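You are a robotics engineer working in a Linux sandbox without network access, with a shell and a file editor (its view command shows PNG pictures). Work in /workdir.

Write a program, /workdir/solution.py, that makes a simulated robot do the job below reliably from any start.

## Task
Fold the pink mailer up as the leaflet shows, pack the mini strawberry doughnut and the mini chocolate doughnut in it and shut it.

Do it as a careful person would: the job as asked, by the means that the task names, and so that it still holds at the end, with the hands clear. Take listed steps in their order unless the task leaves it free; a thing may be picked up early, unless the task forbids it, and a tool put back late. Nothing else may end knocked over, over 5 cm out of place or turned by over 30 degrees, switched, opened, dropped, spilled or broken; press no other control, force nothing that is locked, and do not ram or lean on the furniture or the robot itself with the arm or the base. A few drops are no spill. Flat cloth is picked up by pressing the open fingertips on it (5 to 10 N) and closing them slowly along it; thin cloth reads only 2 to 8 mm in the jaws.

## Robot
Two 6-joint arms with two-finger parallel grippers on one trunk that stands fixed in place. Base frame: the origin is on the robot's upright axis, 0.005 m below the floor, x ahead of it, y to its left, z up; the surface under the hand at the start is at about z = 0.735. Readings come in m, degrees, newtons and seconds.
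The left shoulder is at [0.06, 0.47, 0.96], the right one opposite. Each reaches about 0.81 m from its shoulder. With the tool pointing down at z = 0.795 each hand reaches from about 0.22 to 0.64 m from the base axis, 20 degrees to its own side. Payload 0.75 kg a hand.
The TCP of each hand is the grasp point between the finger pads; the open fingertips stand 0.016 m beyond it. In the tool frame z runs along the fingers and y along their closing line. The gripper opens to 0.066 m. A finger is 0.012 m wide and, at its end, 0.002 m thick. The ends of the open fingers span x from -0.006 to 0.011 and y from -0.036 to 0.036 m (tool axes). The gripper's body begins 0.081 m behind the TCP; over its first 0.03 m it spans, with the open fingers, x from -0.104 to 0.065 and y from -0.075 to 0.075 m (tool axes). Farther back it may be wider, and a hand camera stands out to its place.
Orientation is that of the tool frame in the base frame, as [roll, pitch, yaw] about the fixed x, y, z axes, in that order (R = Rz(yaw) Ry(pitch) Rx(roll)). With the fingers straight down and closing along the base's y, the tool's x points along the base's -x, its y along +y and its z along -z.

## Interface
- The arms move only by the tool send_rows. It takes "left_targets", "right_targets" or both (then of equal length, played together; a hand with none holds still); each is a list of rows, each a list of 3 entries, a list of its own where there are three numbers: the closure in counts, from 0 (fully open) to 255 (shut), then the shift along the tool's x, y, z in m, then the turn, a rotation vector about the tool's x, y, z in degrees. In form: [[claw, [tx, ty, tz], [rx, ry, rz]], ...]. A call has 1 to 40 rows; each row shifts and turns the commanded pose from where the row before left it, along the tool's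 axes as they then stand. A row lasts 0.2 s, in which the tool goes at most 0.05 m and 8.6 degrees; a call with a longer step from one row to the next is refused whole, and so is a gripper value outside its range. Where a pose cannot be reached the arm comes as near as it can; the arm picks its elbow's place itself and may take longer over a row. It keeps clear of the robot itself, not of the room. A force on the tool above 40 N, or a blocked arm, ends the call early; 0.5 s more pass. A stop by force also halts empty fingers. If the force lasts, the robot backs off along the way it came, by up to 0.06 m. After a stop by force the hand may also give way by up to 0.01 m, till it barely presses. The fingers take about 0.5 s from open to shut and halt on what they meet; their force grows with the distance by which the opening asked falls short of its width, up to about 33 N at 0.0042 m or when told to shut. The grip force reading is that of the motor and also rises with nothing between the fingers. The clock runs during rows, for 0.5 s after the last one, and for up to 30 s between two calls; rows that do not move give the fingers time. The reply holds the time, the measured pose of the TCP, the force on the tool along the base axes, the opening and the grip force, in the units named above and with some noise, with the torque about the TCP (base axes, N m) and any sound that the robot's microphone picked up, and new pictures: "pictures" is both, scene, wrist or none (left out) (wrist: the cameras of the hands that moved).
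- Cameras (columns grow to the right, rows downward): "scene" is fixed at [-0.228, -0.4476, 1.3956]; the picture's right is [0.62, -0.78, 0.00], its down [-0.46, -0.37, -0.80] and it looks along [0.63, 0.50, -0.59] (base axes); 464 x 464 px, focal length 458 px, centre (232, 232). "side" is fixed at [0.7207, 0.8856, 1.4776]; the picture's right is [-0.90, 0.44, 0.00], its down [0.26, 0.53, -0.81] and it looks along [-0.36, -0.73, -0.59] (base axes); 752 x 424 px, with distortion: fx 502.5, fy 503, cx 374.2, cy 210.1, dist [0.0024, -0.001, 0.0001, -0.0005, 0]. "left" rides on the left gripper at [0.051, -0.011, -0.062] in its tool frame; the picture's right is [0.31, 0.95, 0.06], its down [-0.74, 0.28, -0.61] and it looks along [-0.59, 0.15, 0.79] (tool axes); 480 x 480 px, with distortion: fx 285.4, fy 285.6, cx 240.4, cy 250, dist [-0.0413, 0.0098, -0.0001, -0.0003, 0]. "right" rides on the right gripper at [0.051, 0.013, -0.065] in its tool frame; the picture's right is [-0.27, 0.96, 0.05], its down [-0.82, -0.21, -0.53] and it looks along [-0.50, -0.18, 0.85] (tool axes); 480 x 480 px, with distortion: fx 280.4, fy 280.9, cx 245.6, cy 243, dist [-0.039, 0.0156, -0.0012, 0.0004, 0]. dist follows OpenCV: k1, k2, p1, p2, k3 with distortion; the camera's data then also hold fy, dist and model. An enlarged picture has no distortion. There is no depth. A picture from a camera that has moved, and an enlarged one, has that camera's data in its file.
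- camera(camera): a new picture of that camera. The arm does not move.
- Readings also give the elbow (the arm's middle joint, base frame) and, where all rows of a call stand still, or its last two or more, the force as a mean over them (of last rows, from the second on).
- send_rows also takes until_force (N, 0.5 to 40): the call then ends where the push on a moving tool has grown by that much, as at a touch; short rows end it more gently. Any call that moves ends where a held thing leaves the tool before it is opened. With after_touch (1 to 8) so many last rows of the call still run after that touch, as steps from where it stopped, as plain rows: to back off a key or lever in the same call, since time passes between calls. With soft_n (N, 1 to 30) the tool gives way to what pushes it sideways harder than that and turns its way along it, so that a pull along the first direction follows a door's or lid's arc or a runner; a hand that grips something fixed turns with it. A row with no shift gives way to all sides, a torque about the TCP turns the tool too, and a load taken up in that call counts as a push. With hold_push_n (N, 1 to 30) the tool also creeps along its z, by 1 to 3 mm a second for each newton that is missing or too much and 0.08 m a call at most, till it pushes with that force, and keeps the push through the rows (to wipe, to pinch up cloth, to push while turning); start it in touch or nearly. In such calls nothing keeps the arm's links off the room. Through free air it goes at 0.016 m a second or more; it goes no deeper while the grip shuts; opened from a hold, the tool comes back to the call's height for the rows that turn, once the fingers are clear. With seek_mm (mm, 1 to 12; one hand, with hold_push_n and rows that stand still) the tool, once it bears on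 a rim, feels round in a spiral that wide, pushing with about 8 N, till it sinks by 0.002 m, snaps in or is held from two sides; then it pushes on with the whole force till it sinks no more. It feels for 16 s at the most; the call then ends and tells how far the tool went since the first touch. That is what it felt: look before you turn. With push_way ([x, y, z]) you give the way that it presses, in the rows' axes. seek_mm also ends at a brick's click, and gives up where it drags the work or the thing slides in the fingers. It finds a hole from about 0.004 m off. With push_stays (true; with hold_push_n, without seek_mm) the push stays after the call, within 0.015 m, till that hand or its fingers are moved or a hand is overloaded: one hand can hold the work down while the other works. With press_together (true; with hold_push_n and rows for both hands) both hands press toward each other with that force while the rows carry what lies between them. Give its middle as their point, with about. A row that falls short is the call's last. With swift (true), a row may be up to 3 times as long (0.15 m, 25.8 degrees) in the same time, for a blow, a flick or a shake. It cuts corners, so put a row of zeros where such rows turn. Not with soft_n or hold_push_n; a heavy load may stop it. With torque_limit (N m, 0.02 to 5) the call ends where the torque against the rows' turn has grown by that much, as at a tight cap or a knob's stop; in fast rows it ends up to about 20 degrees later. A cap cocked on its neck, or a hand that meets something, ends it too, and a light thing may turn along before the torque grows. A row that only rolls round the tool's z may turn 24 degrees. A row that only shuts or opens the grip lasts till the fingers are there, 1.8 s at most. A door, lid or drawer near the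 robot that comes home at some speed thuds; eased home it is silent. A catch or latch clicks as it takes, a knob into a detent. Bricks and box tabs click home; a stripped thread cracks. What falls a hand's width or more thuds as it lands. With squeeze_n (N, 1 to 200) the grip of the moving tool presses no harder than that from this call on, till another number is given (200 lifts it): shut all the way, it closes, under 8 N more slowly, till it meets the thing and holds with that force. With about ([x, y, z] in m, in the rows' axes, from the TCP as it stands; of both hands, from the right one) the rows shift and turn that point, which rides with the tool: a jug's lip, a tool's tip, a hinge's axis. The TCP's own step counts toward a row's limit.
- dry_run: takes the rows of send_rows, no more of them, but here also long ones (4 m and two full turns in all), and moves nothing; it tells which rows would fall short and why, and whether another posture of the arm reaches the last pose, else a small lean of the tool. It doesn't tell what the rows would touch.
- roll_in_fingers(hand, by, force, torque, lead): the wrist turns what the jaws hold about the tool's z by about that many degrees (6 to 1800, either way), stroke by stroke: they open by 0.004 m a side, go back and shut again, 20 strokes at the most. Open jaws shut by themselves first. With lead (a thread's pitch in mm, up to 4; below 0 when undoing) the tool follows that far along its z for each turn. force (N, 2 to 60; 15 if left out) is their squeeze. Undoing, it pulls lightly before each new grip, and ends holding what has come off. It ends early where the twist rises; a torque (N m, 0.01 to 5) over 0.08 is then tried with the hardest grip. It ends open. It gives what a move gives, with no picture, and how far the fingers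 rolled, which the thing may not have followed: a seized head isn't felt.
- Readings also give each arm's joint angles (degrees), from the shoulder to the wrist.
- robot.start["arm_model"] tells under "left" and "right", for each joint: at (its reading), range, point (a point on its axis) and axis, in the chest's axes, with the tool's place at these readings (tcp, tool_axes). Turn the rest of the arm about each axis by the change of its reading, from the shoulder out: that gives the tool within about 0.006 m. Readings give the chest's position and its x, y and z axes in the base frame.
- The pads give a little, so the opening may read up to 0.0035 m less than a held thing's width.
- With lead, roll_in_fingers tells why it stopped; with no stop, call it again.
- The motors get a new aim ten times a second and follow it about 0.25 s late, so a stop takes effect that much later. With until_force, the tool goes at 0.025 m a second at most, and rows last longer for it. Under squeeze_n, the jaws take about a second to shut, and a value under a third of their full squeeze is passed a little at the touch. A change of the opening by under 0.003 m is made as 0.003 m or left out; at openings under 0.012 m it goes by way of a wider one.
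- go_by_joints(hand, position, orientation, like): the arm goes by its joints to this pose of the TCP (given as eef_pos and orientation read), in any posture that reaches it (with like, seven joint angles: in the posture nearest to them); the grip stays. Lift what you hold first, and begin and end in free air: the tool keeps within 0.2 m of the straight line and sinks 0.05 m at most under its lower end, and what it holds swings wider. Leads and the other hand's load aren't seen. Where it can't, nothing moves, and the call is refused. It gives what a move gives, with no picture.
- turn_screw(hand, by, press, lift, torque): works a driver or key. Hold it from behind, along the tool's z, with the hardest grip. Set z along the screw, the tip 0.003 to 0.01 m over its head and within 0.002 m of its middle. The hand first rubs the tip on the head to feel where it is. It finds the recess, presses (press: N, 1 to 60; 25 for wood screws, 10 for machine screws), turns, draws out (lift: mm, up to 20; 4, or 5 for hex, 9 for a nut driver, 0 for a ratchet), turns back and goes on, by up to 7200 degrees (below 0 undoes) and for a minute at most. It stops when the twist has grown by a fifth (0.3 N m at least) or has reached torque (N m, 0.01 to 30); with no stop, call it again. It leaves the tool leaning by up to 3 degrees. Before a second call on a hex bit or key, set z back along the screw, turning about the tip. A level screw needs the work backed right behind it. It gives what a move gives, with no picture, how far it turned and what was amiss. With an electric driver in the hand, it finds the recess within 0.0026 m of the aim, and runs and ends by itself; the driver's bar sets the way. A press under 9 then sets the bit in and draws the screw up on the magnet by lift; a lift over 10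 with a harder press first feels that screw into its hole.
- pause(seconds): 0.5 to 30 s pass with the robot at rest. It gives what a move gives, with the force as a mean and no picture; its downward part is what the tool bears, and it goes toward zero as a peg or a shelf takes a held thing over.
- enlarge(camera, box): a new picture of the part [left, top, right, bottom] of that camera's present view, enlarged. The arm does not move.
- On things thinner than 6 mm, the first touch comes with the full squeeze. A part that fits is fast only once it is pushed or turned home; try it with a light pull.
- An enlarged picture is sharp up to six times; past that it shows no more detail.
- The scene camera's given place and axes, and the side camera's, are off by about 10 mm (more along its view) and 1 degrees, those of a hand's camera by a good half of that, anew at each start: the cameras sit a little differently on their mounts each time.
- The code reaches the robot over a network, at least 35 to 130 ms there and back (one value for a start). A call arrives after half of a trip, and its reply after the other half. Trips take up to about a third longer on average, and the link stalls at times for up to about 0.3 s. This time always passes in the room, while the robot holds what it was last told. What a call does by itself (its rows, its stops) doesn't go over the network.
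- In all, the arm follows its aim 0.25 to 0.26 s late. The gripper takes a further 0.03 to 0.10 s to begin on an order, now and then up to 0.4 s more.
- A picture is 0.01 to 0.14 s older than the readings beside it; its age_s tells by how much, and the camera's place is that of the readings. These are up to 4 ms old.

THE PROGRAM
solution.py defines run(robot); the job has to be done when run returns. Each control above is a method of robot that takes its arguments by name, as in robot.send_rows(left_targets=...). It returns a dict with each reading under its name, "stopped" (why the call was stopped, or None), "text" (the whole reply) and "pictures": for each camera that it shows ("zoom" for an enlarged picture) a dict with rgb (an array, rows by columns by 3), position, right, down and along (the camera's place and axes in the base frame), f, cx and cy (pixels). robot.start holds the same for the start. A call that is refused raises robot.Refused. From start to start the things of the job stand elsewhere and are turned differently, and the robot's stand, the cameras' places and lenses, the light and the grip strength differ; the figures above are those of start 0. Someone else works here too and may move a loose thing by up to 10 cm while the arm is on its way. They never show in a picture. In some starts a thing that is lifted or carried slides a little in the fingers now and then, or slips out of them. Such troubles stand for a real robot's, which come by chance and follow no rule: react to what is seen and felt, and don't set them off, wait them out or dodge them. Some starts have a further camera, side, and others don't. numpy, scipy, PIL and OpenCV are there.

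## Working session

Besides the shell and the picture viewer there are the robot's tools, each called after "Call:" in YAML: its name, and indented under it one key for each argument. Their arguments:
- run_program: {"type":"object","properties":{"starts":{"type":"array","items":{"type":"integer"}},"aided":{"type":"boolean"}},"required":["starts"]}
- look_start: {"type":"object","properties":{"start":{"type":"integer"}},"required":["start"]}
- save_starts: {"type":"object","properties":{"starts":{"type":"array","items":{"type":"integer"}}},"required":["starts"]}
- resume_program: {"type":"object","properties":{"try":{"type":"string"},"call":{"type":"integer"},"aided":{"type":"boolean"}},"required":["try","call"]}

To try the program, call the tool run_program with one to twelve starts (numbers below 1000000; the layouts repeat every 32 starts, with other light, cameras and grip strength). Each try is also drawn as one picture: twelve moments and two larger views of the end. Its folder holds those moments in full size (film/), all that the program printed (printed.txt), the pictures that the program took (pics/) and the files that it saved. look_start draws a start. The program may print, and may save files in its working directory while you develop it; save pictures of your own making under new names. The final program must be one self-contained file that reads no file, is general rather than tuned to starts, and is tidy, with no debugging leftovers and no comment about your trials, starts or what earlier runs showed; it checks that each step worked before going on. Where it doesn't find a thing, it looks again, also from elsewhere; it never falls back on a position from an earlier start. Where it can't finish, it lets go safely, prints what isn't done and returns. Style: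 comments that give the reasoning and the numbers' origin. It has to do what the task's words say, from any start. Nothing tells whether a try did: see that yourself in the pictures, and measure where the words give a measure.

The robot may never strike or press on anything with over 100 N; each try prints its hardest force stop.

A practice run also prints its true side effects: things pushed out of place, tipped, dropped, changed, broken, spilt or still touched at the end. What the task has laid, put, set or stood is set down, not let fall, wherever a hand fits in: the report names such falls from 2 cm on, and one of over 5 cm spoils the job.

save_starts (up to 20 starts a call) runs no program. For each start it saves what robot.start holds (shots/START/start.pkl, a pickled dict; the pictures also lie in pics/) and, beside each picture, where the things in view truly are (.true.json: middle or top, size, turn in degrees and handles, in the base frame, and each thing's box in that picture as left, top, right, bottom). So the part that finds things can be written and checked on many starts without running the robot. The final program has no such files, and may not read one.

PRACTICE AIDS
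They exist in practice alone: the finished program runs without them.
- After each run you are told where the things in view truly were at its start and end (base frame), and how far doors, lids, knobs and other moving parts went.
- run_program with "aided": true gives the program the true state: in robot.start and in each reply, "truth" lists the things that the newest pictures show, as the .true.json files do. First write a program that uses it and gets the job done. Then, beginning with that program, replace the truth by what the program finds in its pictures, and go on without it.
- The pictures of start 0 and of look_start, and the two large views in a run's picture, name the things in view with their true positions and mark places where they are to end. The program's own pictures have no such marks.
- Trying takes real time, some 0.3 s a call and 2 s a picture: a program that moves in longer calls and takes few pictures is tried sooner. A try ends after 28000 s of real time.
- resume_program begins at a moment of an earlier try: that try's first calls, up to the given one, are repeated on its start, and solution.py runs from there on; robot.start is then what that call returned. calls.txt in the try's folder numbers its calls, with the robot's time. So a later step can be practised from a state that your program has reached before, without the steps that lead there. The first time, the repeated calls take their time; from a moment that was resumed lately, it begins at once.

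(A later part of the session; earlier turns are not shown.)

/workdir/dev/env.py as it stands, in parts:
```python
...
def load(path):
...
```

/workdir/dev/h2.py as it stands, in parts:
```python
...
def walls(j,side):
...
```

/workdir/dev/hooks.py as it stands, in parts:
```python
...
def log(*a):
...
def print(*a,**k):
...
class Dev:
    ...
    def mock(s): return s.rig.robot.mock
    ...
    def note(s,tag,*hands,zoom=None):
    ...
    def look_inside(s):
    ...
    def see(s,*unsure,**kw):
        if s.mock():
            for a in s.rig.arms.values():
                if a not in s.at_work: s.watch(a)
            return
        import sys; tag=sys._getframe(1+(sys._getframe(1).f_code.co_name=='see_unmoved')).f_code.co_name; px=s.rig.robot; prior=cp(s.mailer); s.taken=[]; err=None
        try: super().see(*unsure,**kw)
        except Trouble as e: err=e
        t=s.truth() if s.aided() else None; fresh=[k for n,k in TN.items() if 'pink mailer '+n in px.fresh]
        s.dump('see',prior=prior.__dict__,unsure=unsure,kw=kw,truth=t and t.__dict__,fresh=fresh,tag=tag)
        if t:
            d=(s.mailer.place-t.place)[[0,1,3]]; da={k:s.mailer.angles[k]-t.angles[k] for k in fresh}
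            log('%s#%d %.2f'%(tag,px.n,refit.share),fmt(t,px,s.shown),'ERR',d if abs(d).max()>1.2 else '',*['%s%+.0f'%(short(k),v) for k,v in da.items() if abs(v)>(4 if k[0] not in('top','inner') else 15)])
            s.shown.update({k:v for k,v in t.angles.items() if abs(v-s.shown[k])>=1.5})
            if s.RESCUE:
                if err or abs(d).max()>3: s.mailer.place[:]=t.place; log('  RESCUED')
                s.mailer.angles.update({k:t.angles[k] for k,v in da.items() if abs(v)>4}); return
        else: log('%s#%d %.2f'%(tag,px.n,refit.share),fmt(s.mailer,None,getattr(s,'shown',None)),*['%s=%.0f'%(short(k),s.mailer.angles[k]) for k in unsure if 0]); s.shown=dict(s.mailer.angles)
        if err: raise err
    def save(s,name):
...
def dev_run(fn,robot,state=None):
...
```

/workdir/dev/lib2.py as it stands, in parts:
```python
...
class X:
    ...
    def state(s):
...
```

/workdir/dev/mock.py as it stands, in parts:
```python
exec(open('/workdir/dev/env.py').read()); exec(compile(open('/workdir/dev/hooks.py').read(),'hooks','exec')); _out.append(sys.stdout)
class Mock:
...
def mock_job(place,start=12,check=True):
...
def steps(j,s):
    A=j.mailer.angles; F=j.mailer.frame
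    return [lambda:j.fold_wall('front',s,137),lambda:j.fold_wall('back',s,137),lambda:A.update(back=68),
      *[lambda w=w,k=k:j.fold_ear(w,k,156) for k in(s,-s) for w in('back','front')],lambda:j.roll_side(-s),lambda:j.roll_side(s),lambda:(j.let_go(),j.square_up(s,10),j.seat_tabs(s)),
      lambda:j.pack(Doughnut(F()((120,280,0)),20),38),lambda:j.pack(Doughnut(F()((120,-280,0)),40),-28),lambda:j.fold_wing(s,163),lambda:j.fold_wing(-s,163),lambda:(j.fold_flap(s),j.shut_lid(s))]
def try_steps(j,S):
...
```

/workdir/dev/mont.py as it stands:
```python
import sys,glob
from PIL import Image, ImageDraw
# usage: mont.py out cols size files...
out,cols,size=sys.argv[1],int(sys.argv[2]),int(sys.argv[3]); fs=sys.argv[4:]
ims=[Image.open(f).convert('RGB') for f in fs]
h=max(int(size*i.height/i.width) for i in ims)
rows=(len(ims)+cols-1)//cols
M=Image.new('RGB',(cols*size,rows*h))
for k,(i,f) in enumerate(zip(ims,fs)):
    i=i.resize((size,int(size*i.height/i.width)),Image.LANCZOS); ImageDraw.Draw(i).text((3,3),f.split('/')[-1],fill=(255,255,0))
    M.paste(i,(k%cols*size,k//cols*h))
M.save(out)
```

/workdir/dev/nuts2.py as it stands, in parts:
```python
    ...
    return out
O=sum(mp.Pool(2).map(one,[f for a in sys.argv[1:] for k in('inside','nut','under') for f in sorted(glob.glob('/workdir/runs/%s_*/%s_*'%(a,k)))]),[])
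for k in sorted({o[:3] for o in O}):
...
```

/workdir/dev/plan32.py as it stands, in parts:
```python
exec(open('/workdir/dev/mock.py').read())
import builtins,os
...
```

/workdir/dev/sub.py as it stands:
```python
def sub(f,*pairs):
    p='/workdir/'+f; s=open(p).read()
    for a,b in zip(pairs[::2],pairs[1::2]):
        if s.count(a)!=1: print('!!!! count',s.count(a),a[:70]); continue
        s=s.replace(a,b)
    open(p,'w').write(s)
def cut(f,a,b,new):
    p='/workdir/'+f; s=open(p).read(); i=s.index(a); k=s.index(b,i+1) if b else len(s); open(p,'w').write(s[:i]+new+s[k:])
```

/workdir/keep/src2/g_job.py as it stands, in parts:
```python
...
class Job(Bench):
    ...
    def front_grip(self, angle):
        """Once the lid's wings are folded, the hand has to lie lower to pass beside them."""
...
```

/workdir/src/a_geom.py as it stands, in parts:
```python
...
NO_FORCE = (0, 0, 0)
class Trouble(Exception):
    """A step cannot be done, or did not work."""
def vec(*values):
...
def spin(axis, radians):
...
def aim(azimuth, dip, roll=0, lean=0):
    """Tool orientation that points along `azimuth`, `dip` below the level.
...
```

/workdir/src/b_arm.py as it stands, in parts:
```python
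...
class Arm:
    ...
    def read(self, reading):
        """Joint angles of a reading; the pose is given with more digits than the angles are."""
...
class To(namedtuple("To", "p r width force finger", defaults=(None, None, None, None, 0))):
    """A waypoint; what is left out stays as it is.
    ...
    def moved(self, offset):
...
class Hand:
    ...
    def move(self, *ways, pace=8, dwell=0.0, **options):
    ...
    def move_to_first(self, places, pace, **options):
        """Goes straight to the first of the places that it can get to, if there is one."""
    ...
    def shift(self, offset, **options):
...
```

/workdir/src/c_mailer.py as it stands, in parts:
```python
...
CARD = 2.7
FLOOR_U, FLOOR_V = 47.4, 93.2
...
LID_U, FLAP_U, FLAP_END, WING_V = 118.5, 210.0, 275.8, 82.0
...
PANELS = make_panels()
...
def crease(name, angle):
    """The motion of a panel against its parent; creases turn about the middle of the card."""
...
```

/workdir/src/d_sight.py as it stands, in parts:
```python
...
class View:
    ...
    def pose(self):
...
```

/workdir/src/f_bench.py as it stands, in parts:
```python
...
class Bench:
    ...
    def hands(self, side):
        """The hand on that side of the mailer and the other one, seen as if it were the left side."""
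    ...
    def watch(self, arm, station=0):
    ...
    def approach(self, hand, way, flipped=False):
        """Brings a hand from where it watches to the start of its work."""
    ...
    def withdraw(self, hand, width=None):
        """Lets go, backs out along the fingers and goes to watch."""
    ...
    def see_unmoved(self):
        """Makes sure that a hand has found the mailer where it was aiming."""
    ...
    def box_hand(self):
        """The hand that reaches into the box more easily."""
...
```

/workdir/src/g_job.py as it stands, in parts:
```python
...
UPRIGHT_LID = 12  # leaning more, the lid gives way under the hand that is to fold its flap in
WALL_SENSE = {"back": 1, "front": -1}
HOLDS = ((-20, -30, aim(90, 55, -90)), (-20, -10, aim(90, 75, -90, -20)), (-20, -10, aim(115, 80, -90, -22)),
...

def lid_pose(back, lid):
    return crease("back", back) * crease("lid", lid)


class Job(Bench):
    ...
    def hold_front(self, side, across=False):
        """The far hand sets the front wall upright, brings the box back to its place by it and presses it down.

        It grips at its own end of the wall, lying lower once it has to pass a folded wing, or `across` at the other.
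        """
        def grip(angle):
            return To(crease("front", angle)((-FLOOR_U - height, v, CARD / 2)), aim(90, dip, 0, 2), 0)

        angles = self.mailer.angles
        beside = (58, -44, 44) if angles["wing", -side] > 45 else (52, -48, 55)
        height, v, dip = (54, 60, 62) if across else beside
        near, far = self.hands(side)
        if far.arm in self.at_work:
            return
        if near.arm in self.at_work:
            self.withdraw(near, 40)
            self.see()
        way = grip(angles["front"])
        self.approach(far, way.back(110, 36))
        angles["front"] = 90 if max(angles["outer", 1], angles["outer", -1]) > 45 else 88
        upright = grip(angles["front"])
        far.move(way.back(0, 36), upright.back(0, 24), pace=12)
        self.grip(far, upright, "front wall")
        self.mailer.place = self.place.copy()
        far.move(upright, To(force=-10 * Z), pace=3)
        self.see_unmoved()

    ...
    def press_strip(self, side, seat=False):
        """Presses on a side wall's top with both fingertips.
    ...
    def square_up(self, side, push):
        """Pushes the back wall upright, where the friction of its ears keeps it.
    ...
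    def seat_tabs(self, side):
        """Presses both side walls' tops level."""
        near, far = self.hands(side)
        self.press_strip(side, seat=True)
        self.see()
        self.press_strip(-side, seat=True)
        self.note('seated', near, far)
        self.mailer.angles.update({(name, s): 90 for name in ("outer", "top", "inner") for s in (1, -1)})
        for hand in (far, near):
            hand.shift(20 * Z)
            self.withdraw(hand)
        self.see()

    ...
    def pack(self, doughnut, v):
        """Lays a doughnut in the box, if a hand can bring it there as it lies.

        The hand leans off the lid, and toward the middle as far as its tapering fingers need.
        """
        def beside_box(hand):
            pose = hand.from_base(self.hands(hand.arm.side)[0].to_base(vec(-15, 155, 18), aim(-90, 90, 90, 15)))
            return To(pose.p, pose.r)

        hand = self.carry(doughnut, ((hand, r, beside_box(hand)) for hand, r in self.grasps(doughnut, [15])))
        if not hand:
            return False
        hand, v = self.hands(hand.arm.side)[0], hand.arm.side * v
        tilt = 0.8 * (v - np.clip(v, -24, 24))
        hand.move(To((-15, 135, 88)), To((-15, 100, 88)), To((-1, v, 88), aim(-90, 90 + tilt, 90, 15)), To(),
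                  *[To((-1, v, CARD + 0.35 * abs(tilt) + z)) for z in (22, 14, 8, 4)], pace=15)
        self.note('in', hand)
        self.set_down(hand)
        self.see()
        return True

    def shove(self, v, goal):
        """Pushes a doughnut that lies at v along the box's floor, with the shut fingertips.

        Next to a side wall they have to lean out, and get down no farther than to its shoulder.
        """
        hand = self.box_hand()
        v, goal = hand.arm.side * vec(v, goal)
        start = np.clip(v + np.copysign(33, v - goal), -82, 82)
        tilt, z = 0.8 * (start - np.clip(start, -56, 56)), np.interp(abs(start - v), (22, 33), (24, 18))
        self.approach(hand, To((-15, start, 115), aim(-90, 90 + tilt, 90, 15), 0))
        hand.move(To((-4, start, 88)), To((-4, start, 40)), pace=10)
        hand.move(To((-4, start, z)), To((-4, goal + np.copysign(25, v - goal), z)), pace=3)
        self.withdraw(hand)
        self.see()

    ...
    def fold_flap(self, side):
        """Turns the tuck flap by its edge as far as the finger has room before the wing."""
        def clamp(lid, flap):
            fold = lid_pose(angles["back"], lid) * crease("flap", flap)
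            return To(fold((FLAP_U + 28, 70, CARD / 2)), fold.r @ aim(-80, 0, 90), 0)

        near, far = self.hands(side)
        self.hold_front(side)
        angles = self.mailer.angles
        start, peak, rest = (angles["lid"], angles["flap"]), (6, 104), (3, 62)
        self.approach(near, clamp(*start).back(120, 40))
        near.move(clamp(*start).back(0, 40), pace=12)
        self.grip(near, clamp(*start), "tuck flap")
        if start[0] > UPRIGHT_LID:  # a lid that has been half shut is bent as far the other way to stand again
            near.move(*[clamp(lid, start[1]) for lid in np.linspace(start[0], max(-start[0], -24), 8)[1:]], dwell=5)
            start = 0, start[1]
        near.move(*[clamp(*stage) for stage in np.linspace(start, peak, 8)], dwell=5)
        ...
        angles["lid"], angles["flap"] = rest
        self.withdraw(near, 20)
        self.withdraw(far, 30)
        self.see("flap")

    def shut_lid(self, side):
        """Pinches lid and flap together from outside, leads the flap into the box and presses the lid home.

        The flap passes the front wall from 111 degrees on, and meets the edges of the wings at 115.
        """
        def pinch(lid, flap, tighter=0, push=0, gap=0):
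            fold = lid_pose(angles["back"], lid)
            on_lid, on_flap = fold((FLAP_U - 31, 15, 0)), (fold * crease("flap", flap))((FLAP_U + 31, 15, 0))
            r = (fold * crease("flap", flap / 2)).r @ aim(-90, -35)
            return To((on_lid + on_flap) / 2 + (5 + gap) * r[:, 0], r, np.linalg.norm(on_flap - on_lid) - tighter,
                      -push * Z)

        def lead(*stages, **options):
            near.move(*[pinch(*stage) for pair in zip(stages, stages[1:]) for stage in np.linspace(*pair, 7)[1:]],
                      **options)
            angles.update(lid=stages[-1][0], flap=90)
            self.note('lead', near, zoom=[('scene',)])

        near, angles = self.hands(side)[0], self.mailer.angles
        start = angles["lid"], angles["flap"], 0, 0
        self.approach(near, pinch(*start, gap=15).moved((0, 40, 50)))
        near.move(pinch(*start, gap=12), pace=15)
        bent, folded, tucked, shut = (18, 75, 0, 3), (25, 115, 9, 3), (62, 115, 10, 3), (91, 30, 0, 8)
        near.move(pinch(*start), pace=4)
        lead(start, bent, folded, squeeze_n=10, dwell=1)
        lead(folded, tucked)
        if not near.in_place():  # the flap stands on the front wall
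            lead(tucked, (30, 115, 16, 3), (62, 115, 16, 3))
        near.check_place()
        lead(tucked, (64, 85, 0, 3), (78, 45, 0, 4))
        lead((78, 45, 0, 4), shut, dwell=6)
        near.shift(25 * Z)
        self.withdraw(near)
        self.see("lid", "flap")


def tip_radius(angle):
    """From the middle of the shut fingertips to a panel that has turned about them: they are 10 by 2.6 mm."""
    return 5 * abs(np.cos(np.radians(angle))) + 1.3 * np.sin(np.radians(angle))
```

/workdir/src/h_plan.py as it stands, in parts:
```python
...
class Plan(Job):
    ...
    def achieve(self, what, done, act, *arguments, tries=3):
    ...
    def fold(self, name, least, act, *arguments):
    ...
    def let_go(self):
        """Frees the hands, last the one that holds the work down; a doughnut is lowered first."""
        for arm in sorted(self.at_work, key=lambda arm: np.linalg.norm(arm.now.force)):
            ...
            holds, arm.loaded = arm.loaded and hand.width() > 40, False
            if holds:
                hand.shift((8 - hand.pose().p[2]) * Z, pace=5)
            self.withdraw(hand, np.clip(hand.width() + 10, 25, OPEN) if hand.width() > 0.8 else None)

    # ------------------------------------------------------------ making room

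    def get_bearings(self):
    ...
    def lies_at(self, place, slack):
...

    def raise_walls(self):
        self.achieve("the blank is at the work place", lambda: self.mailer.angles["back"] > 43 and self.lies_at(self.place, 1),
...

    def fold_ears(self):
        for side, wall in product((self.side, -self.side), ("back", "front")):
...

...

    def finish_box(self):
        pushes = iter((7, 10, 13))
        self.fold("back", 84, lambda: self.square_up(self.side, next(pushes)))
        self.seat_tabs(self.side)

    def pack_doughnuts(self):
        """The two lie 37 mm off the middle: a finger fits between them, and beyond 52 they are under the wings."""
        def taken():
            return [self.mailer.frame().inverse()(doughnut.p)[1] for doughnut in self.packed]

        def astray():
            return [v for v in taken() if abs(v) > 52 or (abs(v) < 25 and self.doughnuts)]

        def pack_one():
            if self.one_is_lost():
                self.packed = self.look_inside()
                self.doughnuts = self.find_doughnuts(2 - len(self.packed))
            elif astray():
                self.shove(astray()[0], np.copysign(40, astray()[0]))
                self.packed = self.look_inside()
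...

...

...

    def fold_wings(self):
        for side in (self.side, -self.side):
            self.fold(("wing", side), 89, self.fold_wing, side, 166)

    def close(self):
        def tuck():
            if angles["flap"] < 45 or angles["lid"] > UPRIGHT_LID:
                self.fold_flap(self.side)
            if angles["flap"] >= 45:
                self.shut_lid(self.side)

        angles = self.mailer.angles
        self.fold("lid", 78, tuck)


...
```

View /workdir/pics/m.png

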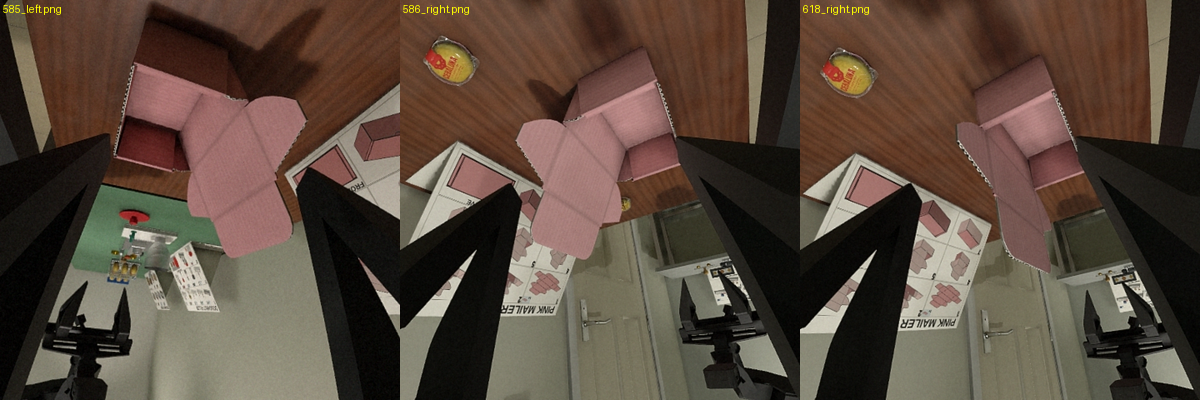

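```bash
cd /workdir && P=runs/070_start49/pics; L=$(ls $P | grep png | awk -F_ '$1>=624 && $1<=660'); echo $L; python3 dev/mont.py pics/m.png 3 400 $(for f in 617_left.png $L; do echo $P/$f; done | head -6); cat /tmp/cal.txt
```

```text
641_left.png 642_right.png 645_right.png 648_right.png 651_right.png
070_start33 sup0.95 good 12/14 15/15 med 0.92 d[-0. -0.  0. -0.]
070_start38 sup0.94 good 15/15 15/15 med 0.91 d[0.  0.1 0.  0. ]
```

View /workdir/pics/m.png

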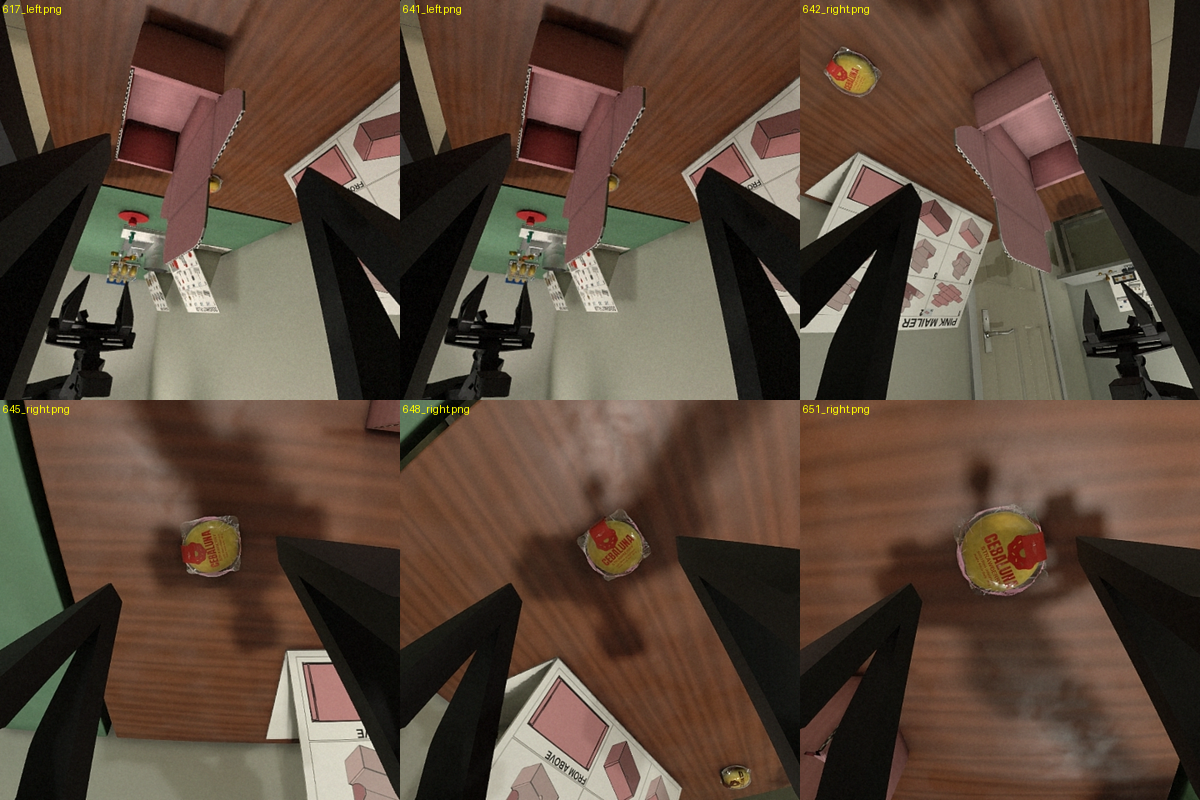

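```bash
cd /workdir && P=runs/070_start49/pics; L=$(ls $P | grep png | awk -F_ '$1>=652 && $1<=680'); echo $L; python3 dev/mont.py pics/m.png 3 400 $(for f in $L; do echo $P/$f; done | head -3); grep -h " in#" runs/0{68,70}_*/log.txt | sed 's/  */ /g; s/\. / /g' | tr '\n' ' '
```

```text
667_left.png 668_right.png 671_left.png 676_right.png 679_left.png
 in#562 e[ 0 -2 3.] w52.2 | (362.5 -23.9 1.4)   in#595 e[-0 -2 -0.] w50.3 | (358.5 -23.9 1.3)   in#849 e[ 0 -1 0.] w50.5 | (357.6 -29.3 -1.9)   in#882 e[-0 -1 0.] w50.8 | (353.7 -33.9 -0.6)   in#617 e[-0 0 3.] w50.6 | (357.3 -19.2 -0.3)   in#650 e[-1 1 -1.] w50.6 | (355.2 -19.4 -0.3)   in#713 e[ 0 -1 1.] w51.5 | (356.1 -24.9 0.3)   in#749 e[ 0 -0 2.] w50.4 | (354.1 -25.1 -0.3)   in#615 e[ 1 -1 1.] w50.5 | (358.0 -30.0 0.8)   in#676 e[-0 -2 1.] w50.5 | (356.9 -34.1 0.9) Lw=0  in#635 e[-1 -0 2.] w50.2 | (358.0 17.5 0.3)   in#669 e[ 1 -1 -1.] w50.6 | (355.3 17.6 0.9)   in#594 e[-0 -2 1.] w50.3 | (374.0 15.9 -1.4)   in#627 e[-0 -2 0.] w50.3 | (372.4 15.5 -2.1)   in#628 e[ 2 -0 1.] w50.2 | (363.9 -39.8 0.9)   in#661 e[ 1 -2 1.] w50.2 | (361.2 -40.2 0.4)   in#628 e[ 1 -2 1.] w50.4 | (371.3 26.9 1.4)   in#661 e[ 2 -3 1.] w50.4 | (368.0 26.2 1.3)   in#516 e[-1 1 -0.] w50.4  in#542 e[ 0 -2 2.] w50.8  in#490 e[-0 -4 2.] w50.3  in#569 e[ 0 -2 1.] w50.3  in#523 e[ 0 -3 -0.] w50.2  in#604 e[ 0 1 -0.] w50.3  in#547 e[-1 -0 1.] w50.2  in#573 e[-0 -2 1.] w51.7  in#696 e[-1 -1 1.] w50.5  in#648 e[ 0 -1 1.] w50.7  in#675 e[ 2 -3 -0.] w50.3  in#498 e[ 2 -1 -0.] w50.3  in#527 e[-1 -1 0.] w50.3  in#523 e[ 0 -2 0.] w50.4  in#549 e[ 0 -1 1.] w50.4  in#556 e[ 1 -4 3.] w50.3  in#582 e[ 1 -3 1.] w50.4  in#521 e[ 1 -1 2.] w50.2  in#547 e[ 0 -1 1.] w50.2  in#508 e[ 1 -3 2.] w50.5  in#534 e[ 1 -3 4.] w50.5 
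```

View /workdir/pics/m.png

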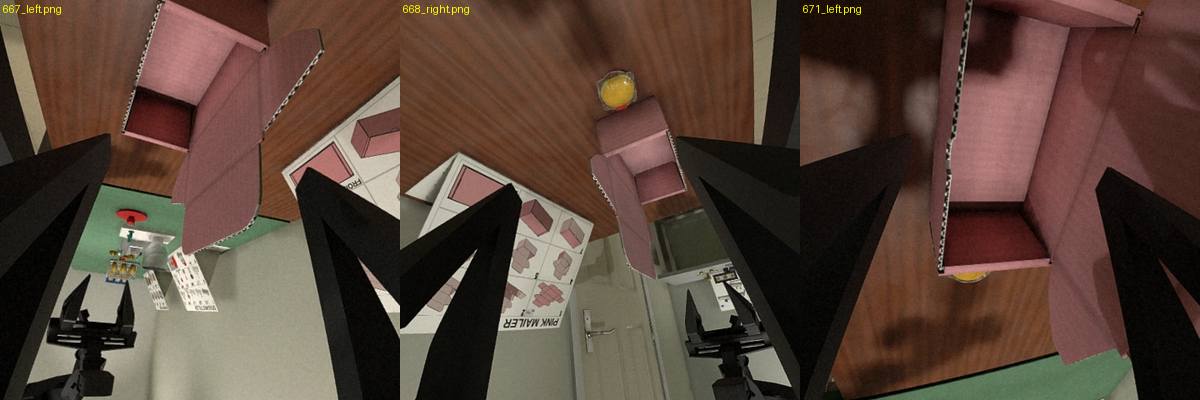

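```bash
cd /workdir && dev/lg 070 38 | cut -c1-150 | grep -vE '^ (squared|slid|up|down|dragged|peak|gripped|free)|LEFT' ; cat /tmp/cal.txt
```

```text
cal [275.7 18.3 722.2 -18.6] leaflet (array([618., 79., 722]), 8.0)
nut [518 196] [504 196 51]
nut [474 -264] [467 -257 54]
SAVED found 118
set_out#120 0.92 (275.6 18.4 -18.5) 
place [360 15] side -1 table -408.0 flat 276.0
slide#122 0.93 (275.6 18.5 -18.5) 
slide_to#145 0.90 (281.1 15.0 -3.0) 
nut [467 -257] [467 -257 54]
under [1 0]
 picked#156 e[1 -3 0] w50.3
nut [500 -260] [503 -259 54]
set_out#174 0.89 (281.3 15.0 -3.0) 
SAVED out 174
hold_floor#179 0.88 (281.0 14.5 -3.1) 
scoop_wall#190 0.86 (280.9 14.7 -3.0) Rbe=21
bring_to#220 0.91 (359.7 24.1 0.9) front=1 back=50 lid=-1 Rfe=1 Rbe=8
hold_floor#225 0.83 (358.7 23.2 1.2) lid=0
scoop_wall#236 0.83 (358.2 23.2 1.2) Rfe=18
fold_wall#262 0.80 (361.3 27.8 1.1) front=76 back=50 lid=-2 Lbe=1 Lw=0 Lo=-2 Lt=2 Li=1 Rfe=-1 Rbe=11 Rw=-1 Rt=2 Ri=2
fold_wall#280 0.82 (364.7 28.4 0.6) back=72 flap=2 Rbe=8 Ro=-3 Rt=4 Ri=4
SAVED walls 280
hold_front#286 0.81 (364.5 16.2 0.4) front=84 flap=0 Rfe=-2 Ro=-7
fold_ear#302 0.74 (364.6 15.4 0.4) back=68 Rbe=95
fold_ear#318 0.87 (363.2 15.0 0.0) back=66 Rfe=88 Rbe=93 Ro=-3
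hold_front#325 0.83 (363.8 16.5 -0.1) front=79 Lfe=-4
hold_front#331 0.83 (360.4 12.1 0.5) front=86
fold_ear#347 0.80 (360.8 11.1 0.4) back=63 Lbe=91 Lo=-4
fold_ear#363 0.76 (362.4 9.6 -1.0) Lfe=97 Lo=-1
SAVED ears 363
 rolled#371 e[2 2 -0] w37.7
 pinch#374 e[3 -2 3] w8.2
 >>#375 heard: click
 tilt#375 e[2 2 1] w16.7
roll_side#389 0.77 (364.1 9.9 -0.2) front=88 Lbe=87 Lw=-1 Lo=87 Lt=78 Li=97 Rfe=93 Rbe=92
hold_front#395 0.83 (359.8 15.3 -0.8) Lbe=86 Lo=84 Rfe=95
 rolled#403 e[2 2 0] w38.1
 pinch#406 e[2 -3 1] w8.2
 >>#407 heard: click
 tilt#407 e[3 1 2] w15.6
roll_side#421 0.82 (360.6 16.8 0.5) front=92 lid=2 Lo=87 Lt=77 Rbe=90 Ro=87 Rt=78 Ri=83
SAVED rolls 421
hold_front#427 0.82 (362.6 16.3 0.0) front=90
square_up#452 0.74 (361.6 15.6 -1.4) back=91 Lo=88 Rt=75
seat_tabs#457 0.83 (363.9 14.3 -0.5) front=91 lid=-1 Lo=90 Rw=-4 Ro=85
 seated#461 e[-2 1 -3] w45.6 e[1 1 -3] w45.6
seat_tabs#475 0.77 (363.1 16.7 -1.7) front=89 Lo=89 Lt=85 Li=88 Rw=-0 Ro=88 Rt=89 Ri=88
SAVED box 475
nut [504 196] [504 196 51]
under [0 -1]
 picked#486 e[1 -4 1] w50.3
 in#490 e[-0 -4 2] w50.3
pack#497 0.80 (359.9 17.1 -2.3) Lt=82
inside [1 35] true
nut [503 -259] [503 -259 54]
under None
PRINT a doughnut has been moved
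achieve#518 0.76 (359.6 15.5 -2.2) Lt=67 Li=93 Rfe=97 Rbe=85 Rt=101 Ri=75
inside [2 36] true
nut [438 -296] [435 -292 63]
nut [435 -292] [435 -292 60]
under [0 1]
 picked#566 e[1 -3 0] w50.3
 in#569 e[0 -2 1] w50.3
pack#578 0.82 (357.6 15.6 -1.8) 
inside [4 37] [1 -35] true
SAVED packed 583
fold_wing#590 0.78 (355.5 16.4 -1.0) flap=4 Lw=-3 Rw=1
fold_wing#610 0.81 (358.6 16.0 -2.5) flap=-0 Lw=-1 Rw=99
fold_wing#617 0.70 (359.6 14.2 -1.8) Rw=102
fold_wing#637 0.78 (357.8 15.1 -2.3) front=91 lid=2 Lw=101
SAVED wings 637
hold_front#643 0.61 (362.5 19.5 -0.2) front=87 Rw=104 Ro=91 Rt=100
 flap#649 e[-9 -4 -1] w2.0 e[1 -1 3] w2.4
fold_flap#662 0.82 (367.2 16.4 -2.3) front=89 back=89 lid=8 flap=49 Lw=99 Rw=99 Ro=88
 lead#668 e[-3 -1 -0] w27.2
 lead#669 e[-1 1 -3] w26.5
 lead#670 e[0 3 -5] w58.5
 lead#671 e[0 1 1] w62.2
shut_lid#679 0.80 (392.6 15.2 1.7) front=92 back=91 lid=54 flap=42 Lo=87 Ro=92
hold_front#685 0.65 (367.6 -2.9 0.2) front=90 lid=51 Ro=90
PRINT the mailer has moved
achieve#694 0.74 (366.9 -0.2 -1.9) front=82 Lfe=84 Lbe=74 Lw=80 Lt=72 Li=98 Rfe=93 Rw=109 Rt=96
hold_front#702 0.77 (360.9 3.8 -0.9) front=92 lid=53
 flap#710 e[-5 -3 -0] w1.7 e[0 -2 1] w2.4
fold_flap#723 0.78 (363.2 3.3 -2.1) lid=2 flap=57 Lw=82 Lt=70 Rw=105 Ro=91
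 lead#731 e[-3 -1 -2] w25.2
 lead#732 e[-1 1 -4] w25.5
 lead#733 e[0 3 -5] w58.8
 lead#734 e[2 1 3] w59.2
shut_lid#742 0.84 (375.5 -15.7 2.6) lid=54 flap=47 Ri=75
fold:1804 < close:1987 < exp:2199 Trouble('it is not so that the crease lid is folded')
070_start33 sup0.95 good 12/14 15/15 med 0.92 d[-0. -0.  0. -0.]
070_start38 sup0.94 good 15/15 15/15 med 0.91 d[0.  0.1 0.  0. ]
070_start40 sup0.93 good 15/15 15/15 med 0.92 d[0. 0. 0. 0.]
070_start45 sup0.95 good 15/15 15/15 med 0.92 d[-0.  0.  0. -0.]
070_start49 sup0.96 good 14/14 11/12 med 0.93 d[-0.  0.  0. -0.]
070_start50 sup0.96 good 9/10 14/14 med 0.94 d[ 0. -0. -0. -0.]
```

```bash
cd /workdir && cat > dev/tk.py <<'E'
import sys,glob,pickle,re,numpy as np
np.set_printoptions(suppress=True,precision=0)
# tk.py RUNS: wall angles around the tuck
for a in sys.argv[1:]:
  for d in sorted(glob.glob('/workdir/runs/%s_*'%a)):
    S=[pickle.load(open(f,'rb')) for f in sorted(glob.glob(d+'/see_*'))[-9:]]; k=[i for i,s in enumerate(S) if s['tag']=='shut_lid']
    if not k: continue
    k=k[0]; out=d[-11:].replace('_start','/')
    for s in S[max(k-3,0):k+1]:
        r=s['truth'] or s['result']; A=r['angles']; out+=' |%.0f,%.0f f%.0f b%.0f'%(*r['place'][:2],A['front'],A['back'])+(' l%.0f p%.0f'%(A['lid'],A['flap']) if A['flap']>20 else '')
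        if s['tag']=='fold_flap': out+=' w%.0f,%.0f'%(A['wing',1],A['wing',-1])
    print(out,*re.findall(r'lead#\d+ e.*? w([\d.]+)',open(d+'/log.txt').read())[:2])
E
python3 dev/tk.py 068 070; grep -h "lead#" runs/068_start{5,14,22,29}/log.txt runs/069*/log.txt | sed 's/  */ /g; s/\. / /g' | cut -c1-110
```

```text
068/11 |360,-25 f90 b90 |363,-32 f90 b90 |369,-32 f88 b89 l13 p54 w97,97 |369,-33 f89 b91 l92 p88 29.6 29.6
068/14 |353,-35 f90 b90 |356,-32 f90 b90 |360,-33 f90 b90 l0 p58 w96,98 |362,-31 f89 b91 l92 p88 32.5 30.4
068/20 |355,-19 f90 b90 |357,-16 f90 b90 |363,-17 f88 b90 l11 p54 w94,97 |362,-17 f89 b91 l92 p88 31.4 30.1
068/22 |354,-25 f90 b90 |356,-15 f90 b90 |361,-17 f89 b90 l1 p55 w98,102 |368,-15 f89 b91 l92 p88 29.7 30.1
068/29 |358,-32 f90 b90 |355,-30 f90 b90 |359,-27 f88 b90 l1 p56 w96,99 |363,-29 f89 b91 l92 p88 29.7 30.7
068/31 |354,18 f90 b90 |355,15 f90 b90 |361,16 f88 b90 l10 p57 w97,98 |362,13 f89 b91 l92 p88 30.8 31.3
/068/4 |366,14 f90 b90 |371,14 f88 b90 l1 p54 w98,99 |376,-12 f90 b91 l30 p63 |396,-15 f91 b91 l53 p51 30.4 31.6
/068/5 |363,-41 f90 b90 |363,-44 f90 b90 |367,-44 f89 b90 l1 p58 w98,98 |369,-45 f89 b91 l92 p88 31.9 31.2
/068/7 |366,26 f90 b90 |369,30 f90 b90 |375,30 f89 b90 l9 p57 w97,98 |375,30 f89 b91 l92 p88 31.0 30.1
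070/33 |356,49 f91 b89 |354,46 f91 b88 |359,48 f91 b90 l2 p52 w101,97 |366,47 f91 b90 l96 p90 28.7 27.1
070/38 |358,15 f91 b89 |362,19 f87 b90 |367,16 f89 b89 l8 p49 w99,99 |393,15 f92 b91 l54 p42 27.2 26.5
070/40 |357,34 f93 b90 |357,34 f92 b90 |363,36 f92 b88 l3 p55 w99,100 |369,33 f91 b90 l94 p90 28.8 26.4
070/45 |350,-33 f92 b90 |357,-31 f91 b90 |360,-32 f90 b89 l1 p58 w100,101 |361,-28 f88 b90 l92 p85 31.2 28.9
070/50 |363,-27 f92 b89 |364,-32 f90 b89 |363,-31 f90 b89 l3 p56 w101,99 |364,-34 f90 b90 l93 p90 32.0 27.7
070/51 |355,23 f88 b90 |356,16 f88 b89 |361,18 f90 b89 l2 p53 w101,95 |368,17 f89 b91 l93 p90 27.7 26.1
070/55 |358,-4 f93 b90 |359,-2 f90 b89 |360,-0 f90 b89 l2 p54 w99,101 |370,-0 f88 b90 l92 p90 27.6 25.9
070/56 |356,43 f88 b90 |353,47 f88 b89 |359,48 f88 b89 l5 p51 w98,98 |364,44 f90 b90 l92 p88 27.9 26.2
070/59 |359,-26 f91 b90 |361,-29 f90 b89 |362,-28 f91 b90 l4 p56 w98,99 |362,-31 f89 b90 l92 p90 33.0 30.7
070/62 |362,-35 f91 b89 |357,-34 f88 b89 |356,-33 f90 b88 l4 p53 w102,100 |360,-29 f88 b91 l93 p90 29.4 26.5
 lead#776 e[-1 -1 4.] w31.9 | (366.3 -43.2 -1.3) lid=21 flap=114
 lead#780 e[-2 -0 -2.] w31.2 | (371.2 -43.2 -1.3) lid=65 flap=111
 lead#784 e[ 2 2 -3.] w59.7 | (369.3 -44.9 -1.3) lid=78 flap=100 Lw=96
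 lead#788 e[-2 2 -3.] w59.7 | (369.2 -44.9 -1.3) lid=92 flap=88
 lead#997 e[-0 -1 4.] w32.5 | (360.6 -33.2 1.8) lid=21 flap=115
 lead#1001 e[-1 -0 -1.] w30.4 | (363.6 -33.3 1.8) lid=64
 lead#1005 e[ 1 3 -4.] w58.3 | (362.4 -31.2 1.6) front=90 lid=80 flap=99
 lead#1009 e[-2 3 -3.] w61.4 | (362.4 -31.2 1.6) lid=92 flap=88
 lead#862 e[-0 -1 6.] w29.7 | (364.2 -18.3 0.9) lid=22 flap=111
 lead#866 e[-1 -0 -3.] w30.1 | (369.9 -16.7 1.3) lid=66 flap=107
 lead#870 e[-0 3 -6.] w59.0 | (368.0 -15.0 1.5) lid=81 flap=98 Lw=92
 lead#874 e[-2 3 -4.] w59.0 | (368.1 -15.0 1.5) lid=92 flap=88
 lead#791 e[-1 -1 4.] w29.7 | (363.1 -26.2 -1.6) front=90 lid=23 flap=114
 lead#795 e[-2 1 -2.] w30.7 | (368.2 -28.3 -1.7) lid=64 flap=108
 lead#799 e[ 1 2 -3.] w59.1 | (363.2 -29.4 -2.3) lid=76 flap=101
 lead#803 e[-2 3 -4.] w59.1 | (363.2 -29.5 -2.3) lid=92 flap=88
 lead#890 e[-1 -1 4.] w29.4 | (377.2 44.4 1.8) back=91 lid=24 flap=114
 lead#894 e[-2 1 -4.] w26.9 | (380.2 45.0 1.7) lid=68
 lead#898 e[ 1 2 -3.] w59.2 | (379.6 46.1 1.6) lid=79 flap=99
 lead#902 e[-2 3 -3.] w59.2 | (379.6 46.1 1.6) lid=92 flap=88
```

```bash
cd /workdir && cat > /tmp/e.py <<'E'
exec(open('/workdir/dev/sub.py').read())
sub('src/g_job.py',
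'''def lid_pose(back, lid):''','''def front_grip(angle, height, v, dip):
    """The far hand's grip on the front wall, from above."""
    return To(crease("front", angle)((-FLOOR_U - height, v, CARD / 2)), aim(90, dip, 0, 2), 0)


def lid_pose(back, lid):''',
'''WALL_SENSE =''','''# Height, v and dip of a grip on the front wall: at the hand's own end, there under a folded wing, at the other end.
BESIDE, UNDER_WING, ACROSS = (52, -48, 55), (58, -44, 44), (54, 60, 62)
WALL_SENSE =''',
'''        """The far hand sets the front wall upright, brings the box back to its place by it and presses it down.

        It grips at its own end of the wall, lying lower once it has to pass a folded wing, or `across` at the other.
        """
        def grip(angle):
            return To(crease("front", angle)((-FLOOR_U - height, v, CARD / 2)), aim(90, dip, 0, 2), 0)

        angles = self.mailer.angles
        beside = (58, -44, 44) if angles["wing", -side] > 45 else (52, -48, 55)
        height, v, dip = (54, 60, 62) if across else beside
''','''        """The far hand sets the front wall upright, brings the box back to its place by it and presses it down."""
        angles = self.mailer.angles
        spot = ACROSS if across else UNDER_WING if angles["wing", -side] > 45 else BESIDE
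''',
'way = grip(angles["front"])','way = front_grip(angles["front"], *spot)',
'upright = grip(angles["front"])','upright = front_grip(angles["front"], *spot)',
'''        self.press_strip(side, seat=True)
        self.see()
''','''        self.press_strip(side, seat=True)
        self.see_unmoved()
''',
'''        hand.move(To((-15, 135, 88)), To((-15, 100, 88)), To((-1, v, 88), aim(-90, 90 + tilt, 90, 15)), To(),
                  *[To((-1, v, CARD + 0.35 * abs(tilt) + z)) for z in (22, 14, 8, 4)], pace=15)
''','''        above = To((-1, v, 88), aim(-90, 90 + tilt, 90, 15))
        self.see_unmoved()
        hand.move(To((-15, 135, 88)), To((-15, 100, 88)), above, pace=15)
        self.see_unmoved()
        hand.move(above, *[To((-1, v, CARD + 0.35 * abs(tilt) + z)) for z in (22, 14, 8, 4)], pace=15)
''',
'''        self.approach(hand, To((-15, start, 115), aim(-90, 90 + tilt, 90, 15), 0))
''','''        self.approach(hand, To((-15, start, 115), aim(-90, 90 + tilt, 90, 15), 0))
        self.see_unmoved()
''',
'''        self.withdraw(near, 20)
        self.withdraw(far, 30)
        self.see("flap")
''','''        self.withdraw(near, 20)
        self.see("flap")

    def ease_front(self, side):
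        """Draws the front wall's top out by 7 mm, as far as its ears slide freely, to let the flap in."""
        near, far = self.hands(side)
        self.hold_front(side)
        self.press_strip(side)
        far.move(To(force=-3 * Z), front_grip(84, *UNDER_WING)._replace(force=(-1.5, 0, -3)), pace=2, dwell=1.5)
        self.note('eased', near, far)
        self.mailer.angles["front"] = 85
        far.move(To(force=NO_FORCE, width=8), dwell=0.6)
        self.withdraw(far, 30)
        near.shift(20 * Z)
        self.withdraw(near)
        self.see("flap")
''')
cut('src/g_job.py','''        def lead(*stages''','''def tip_radius''','''        def lead(*stages, **options):
            near.move(*[pinch(*stage) for pair in zip(stages, stages[1:]) for stage in np.linspace(*pair, 7)[1:]],
                      **options)
            angles.update(lid=stages[-1][0], flap=97)
            self.note('lead', near, zoom=[('scene',)])

        near, angles = self.hands(side)[0], self.mailer.angles
        start, tucked, shut = (angles["lid"], angles["flap"], 0, 0), (64, 85, 0, 3), (91, 30, 0, 8)
        self.approach(near, pinch(*start, gap=15).moved((0, 40, 50)))
        self.see_unmoved()
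        near.move(pinch(*start, gap=12), pace=15)
        near.move(pinch(*start), pace=4)
        for tighter in (10, 15, 20):
            folded, entering = (25, 115, tighter, 3), (62, 115, tighter, 3)
            lead(start, (max(start[0] - 30, 18), 75, 0, 3), folded, squeeze_n=10, dwell=1)
            lead(folded, entering)
            lead(entering, tucked)
            self.see("flap")
            if angles["lid"] > 56 and angles["flap"] > 97:
                break
            start = tucked
        else:
            raise Trouble("the flap does not go in")
        lead(tucked, (78, 45, 0, 4), shut, dwell=3)
        # With one finger on the lid, the other comes down over the edge and presses the front wall upright again.
        lead(shut, (91, 90, 0, 8), dwell=3)
        lead((91, 90, 0, 8), (91, 50, 0, 2))
        angles["front"] = angles["flap"] = 89
        near.shift(25 * Z)
        self.withdraw(near)
        self.see("lid", "flap")


''')
sub('src/h_plan.py',
'''        """Frees the hands, last the one that holds the work down; a doughnut is lowered first."""''',
'''        """Frees the hands, last the one that holds the work down; a doughnut is lowered first, clear of the walls."""''',
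'''            if holds:
                hand.shift((8 - hand.pose().p[2]) * Z, pace=5)
''','''            if holds:
                _, v, z = hand.pose().p
                if z > 70:
                    hand.move_to_first([(-15, max(v, 155), 88)], pace=15)
                hand.shift((6 - hand.pose().p[2]) * Z, pace=5)
''',
'''            elif astray():
''','''            elif self.has_strayed():
                self.fetch_back()
                self.packed = self.look_inside()
            elif astray():
''',
'''            if angles["flap"] >= 45:
                self.shut_lid(self.side)
''','''            if angles["flap"] >= 45:
                self.ease_front(self.side)
                self.shut_lid(self.side)
''')
cut('src/h_plan.py','    def raise_walls','    def fold_ears','''    def has_strayed(self):
        """Whether the box lies so far from the work place that a hand may not reach."""
        return abs(self.mailer.place[1]) > 62 or not self.lies_at(self.place, 2)

    def fetch_back(self):
        if self.has_strayed():
            hand = self.box_hand()
            self.hold_front(-hand.arm.side)
            self.withdraw(hand, 30)
            self.see()

    def raise_walls(self):
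        def fold_wall(wall, slack):
            self.achieve("the blank is at the work place",
                         lambda: self.mailer.angles["back"] > 43 and self.lies_at(self.place, slack),
                         self.bring_to, self.place, self.side, 101, tries=4)
            self.fold_wall(wall, self.side, 137)

        self.fold("front", 66, fold_wall, "front", 1)
        self.fold("back", 58, fold_wall, "back", 2)

''')
cut('src/h_plan.py','    def finish_box','    def pack_doughnuts','''    def finish_box(self):
        def step():
            nonlocal seated
            if self.mailer.angles["back"] <= 84:
                seated = False
                self.square_up(self.side, next(pushes, 13))
            else:
                self.fetch_back()
                self.seat_tabs(self.side)
                seated = True

        pushes, seated = iter((7, 10)), False
        self.achieve("the box is square", lambda: seated and self.mailer.angles["back"] > 84, step, tries=6)

''')
cut('src/h_plan.py','    def fold_wings','    def close','''    def fold_wings(self):
        def fold_wing(side):
            self.fetch_back()
            self.fold_wing(side, 166)

        for side in (self.side, -self.side):
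            self.fold(("wing", side), 89, fold_wing, side)

''')
sub('dev/mock.py','j.fold_flap(s),j.shut_lid(s)','j.fold_flap(s),j.ease_front(s),j.shut_lid(s)')
sub('dev/hooks.py','''                if a not in s.at_work: s.watch(a)
            return''','''                if a not in s.at_work: s.watch(a)
            if s.mailer.angles['flap']==97: s.mailer.angles['flap']=105
            return''')
E
python3 /tmp/e.py; cat > /tmp/a.py <<'E'
exec(open('/workdir/dev/mock.py').read())
for x in(345,355,380):
  for y in(-50,0,50):
    for s in(1,):
        j=mock_job((x,y,725,0),check=(x,y)==(355,0)); j.place=j.mailer.place.copy(); j.side=s
        for k in PANELS:
            if k not in('floor','lid','flap'): j.mailer.angles[k]=90
        print(x,y,try_steps(j,steps(j,s)[-1:]))
E
OMP_NUM_THREADS=1 python3 /tmp/a.py | cut -c1-170; tail -n +7 /tmp/cal.txt
```

```text
PRINT 345 -50 ['lead:493<shut_lid:517 the left hand cannot reach [308. -38. 786.] (joints [ -62.   40.  113. -171.   36.   37.])']
PRINT 345 0 ['lead:493<shut_lid:517 the left hand cannot reach [311.  12. 785.] (joints [ -59.   38.  123. -172.   46.   44.])']
PRINT 345 50 ['lead:493<shut_lid:517 the left hand cannot reach [313.  62. 784.] (joints [ -54.   37.  132. -170.   56.   50.])']
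PRINT 355 -50 ['lead:493<shut_lid:517 the left hand cannot reach [321. -38. 785.] (joints [ -61.   41.  112. -174.   38.   44.])']
!! move_to_first:372 right card 3 Rw/fing52
PRINT 355 0 ['lead:493<shut_lid:517 the left hand cannot reach [323.  12. 784.] (joints [ -58.   39.  122. -173.   48.   49.])']
PRINT 355 50 []
PRINT 380 -50 ['lead:493<shut_lid:517 the left hand cannot reach [348. -38. 784.] (joints [ -59.   44.  110. -173.   40.   48.])']
PRINT 380 0 []
PRINT 380 50 []
070_start51 sup0.93 good 15/15 15/15 med 0.92 d[-0.  0.  0.  0.]
070_start53 sup0.96
070_start55 sup0.94 good 15/15 15/15 med 0.90 d[ 0.  0.  0. -0.]
070_start56 sup0.94 good 15/15 15/15 med 0.93 d[ 0.  0. -0. -0.]
070_start59 sup0.96 good 15/15 15/15 med 0.93 d[-0. -0. -0. -0.]
070_start62 sup0.94 good 14/14 14/14 med 0.92 d[-0. -0. -0.  0.]
068_start1 sup0.95 good 9/11 13/13 med 0.93 d[ 0.  0.  0. -0.]
068_start11 sup0.96 good 12/13 14/14 med 0.94 d[ 0.  0. -0.  0.]
068_start14 sup0.95 good 6/9 14/14 med 0.92 d[ 5.1 12.  -4.4 -1.7]
068_start18 sup0.96
068_start2 sup0.94 good 15/15 15/15 med 0.92 d[-0.1  0.  -0.7  0. ]
068_start20 sup0.96 good 15/15 15/15 med 0.93 d[ 0.  0. -0.  0.]
068_start22 sup0.94 good 14/14 14/14 med 0.92 d[-0. -0.  0. -0.]
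068_start29 sup0.96 good 9/10 14/14 med 0.92 d[-0.  0. -0. -0.]
068_start31 sup0.93 good 15/15 15/15 med 0.92 d[0. 0. 0. 0.]
068_start4 sup0.93 good 15/15 15/15 med 0.93 d[-0.  0. -0. -0.]
068_start5 sup0.93 good 15/15 15/15 med 0.91 d[-0.  0. -0.  0.]
068_start7 sup0.94 good 15/15 15/15 med 0.93 d[-0.  0.  0.  0.]
067_start0 sup0.95 good 10/11 13/13 med 0.94 d[-0. -0.  0.  0.]
067_start10 sup0.94 good 13/14 14/14 med 0.91 d[-0. -0. -0. -0.]
067_start14 sup0.95 good 6/8 14/14 med 0.92 d[-151.6   13.2   -4.8  133.2]
```

```bash
cd /workdir && cat > /tmp/e.py <<'E'
exec(open('/workdir/dev/sub.py').read())
sub('src/g_job.py',
'''            fold = lid_pose(angles["back"], lid)
            on_lid, on_flap = fold((FLAP_U - 31, 15, 0)), (fold * crease("flap", flap))((FLAP_U + 31, 15, 0))
            r = (fold * crease("flap", flap / 2)).r @ aim(-90, -35)
            return To((on_lid + on_flap) / 2 + (5 + gap) * r[:, 0], r, np.linalg.norm(on_flap - on_lid) - tighter,
                      -push * Z)
''','''            fold, on_lid = lid_pose(angles["back"], lid), vec(FLAP_U - 31, 15, 0)
            span = crease("flap", flap)((FLAP_U + reach, 15, 0)) - on_lid
            r = fold.r @ spin(-Y, np.arctan2(span[2], span[0])) @ aim(-90, -35)
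            return To(fold(on_lid + span / 2) + (5 + gap) * r[:, 0], r, np.linalg.norm(span) - tighter, -push * Z)
''',
'def pinch(lid, flap, tighter=0, push=0, gap=0)','def pinch(lid, flap, tighter=0, push=0, reach=31, gap=0)',
'''        lead(shut, (91, 90, 0, 8), dwell=3)
        lead((91, 90, 0, 8), (91, 50, 0, 2))
''','''        lead((*shut, 31), (91, 90, 0, 8, 14), dwell=3)
        near.move(pinch(91, 50, reach=20), pace=4)
''')
E
python3 /tmp/e.py; OMP_NUM_THREADS=1 python3 /tmp/a.py | cut -c1-170; cat dev/mk; dev/go "'070_start38/wings'"; sed -n 636,638p runs/070_start38/calls.txt
```

```text
PRINT 345 -50 []
PRINT 345 0 []
PRINT 345 50 []
PRINT 355 -50 []
!! move_to_first:372 right card 3 Rw/fing52
PRINT 355 0 []
PRINT 355 50 []
PRINT 380 -50 []
PRINT 380 0 []
PRINT 380 50 []
#!/bin/sh
# stdin = experiment; builds solution.py with dev hooks
cd /workdir; cat src/[a-y]_*.py dev/hooks.py - > solution.py; python3 -c "import ast;ast.parse(open('solution.py').read())"
636 1375.9 s camera
637 1376.1 s camera
638 1379.3 s send_rows
```

```bash
cd /workdir && cat > dev/x.py <<'E'
CHAIN=dict(found='get_bearings',out='set_out',walls='raise_walls',ears='fold_ears',rolls='roll_sides',box='finish_box',packed='pack_doughnuts',wings='fold_wings',end='close')
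def which_state(robot):
    import glob; best=[]
    for d in glob.glob('/workdir/runs/0[7-9]*_start*'):
        try: T={int(l.split()[0]):float(l.split()[1]) for l in open(d+'/calls.txt') if l[0].isdigit()}; S=re.findall(r'SAVED (\w+) (\d+)',open(d+'/log.txt').read())
        except OSError: continue
        best+=[(round(abs(T.get(int(n),-9)-robot.start['t']),1),d.split('/')[-1]+'/'+k) for k,n in S]
    return min(best)[1]
def chain(robot,state=None,until='end'):
    if state=='auto': state=which_state(robot); log('STATE',state)
    def exp(j):
        K=list(CHAIN)
        for k in K[K.index(state.split('/')[1])+1 if state else 0:K.index(until)+1]: getattr(j,CHAIN[k])(); j.save(k)
        j.note('end',zoom=1)
    dev_run(exp,robot,state)
E
dev/go "'auto'"; grep -H "SAVED wings" runs/070_start{56,55}/log.txt
```

```text
runs/070_start56/log.txt:SAVED wings 648
runs/070_start55/log.txt:SAVED wings 615
```

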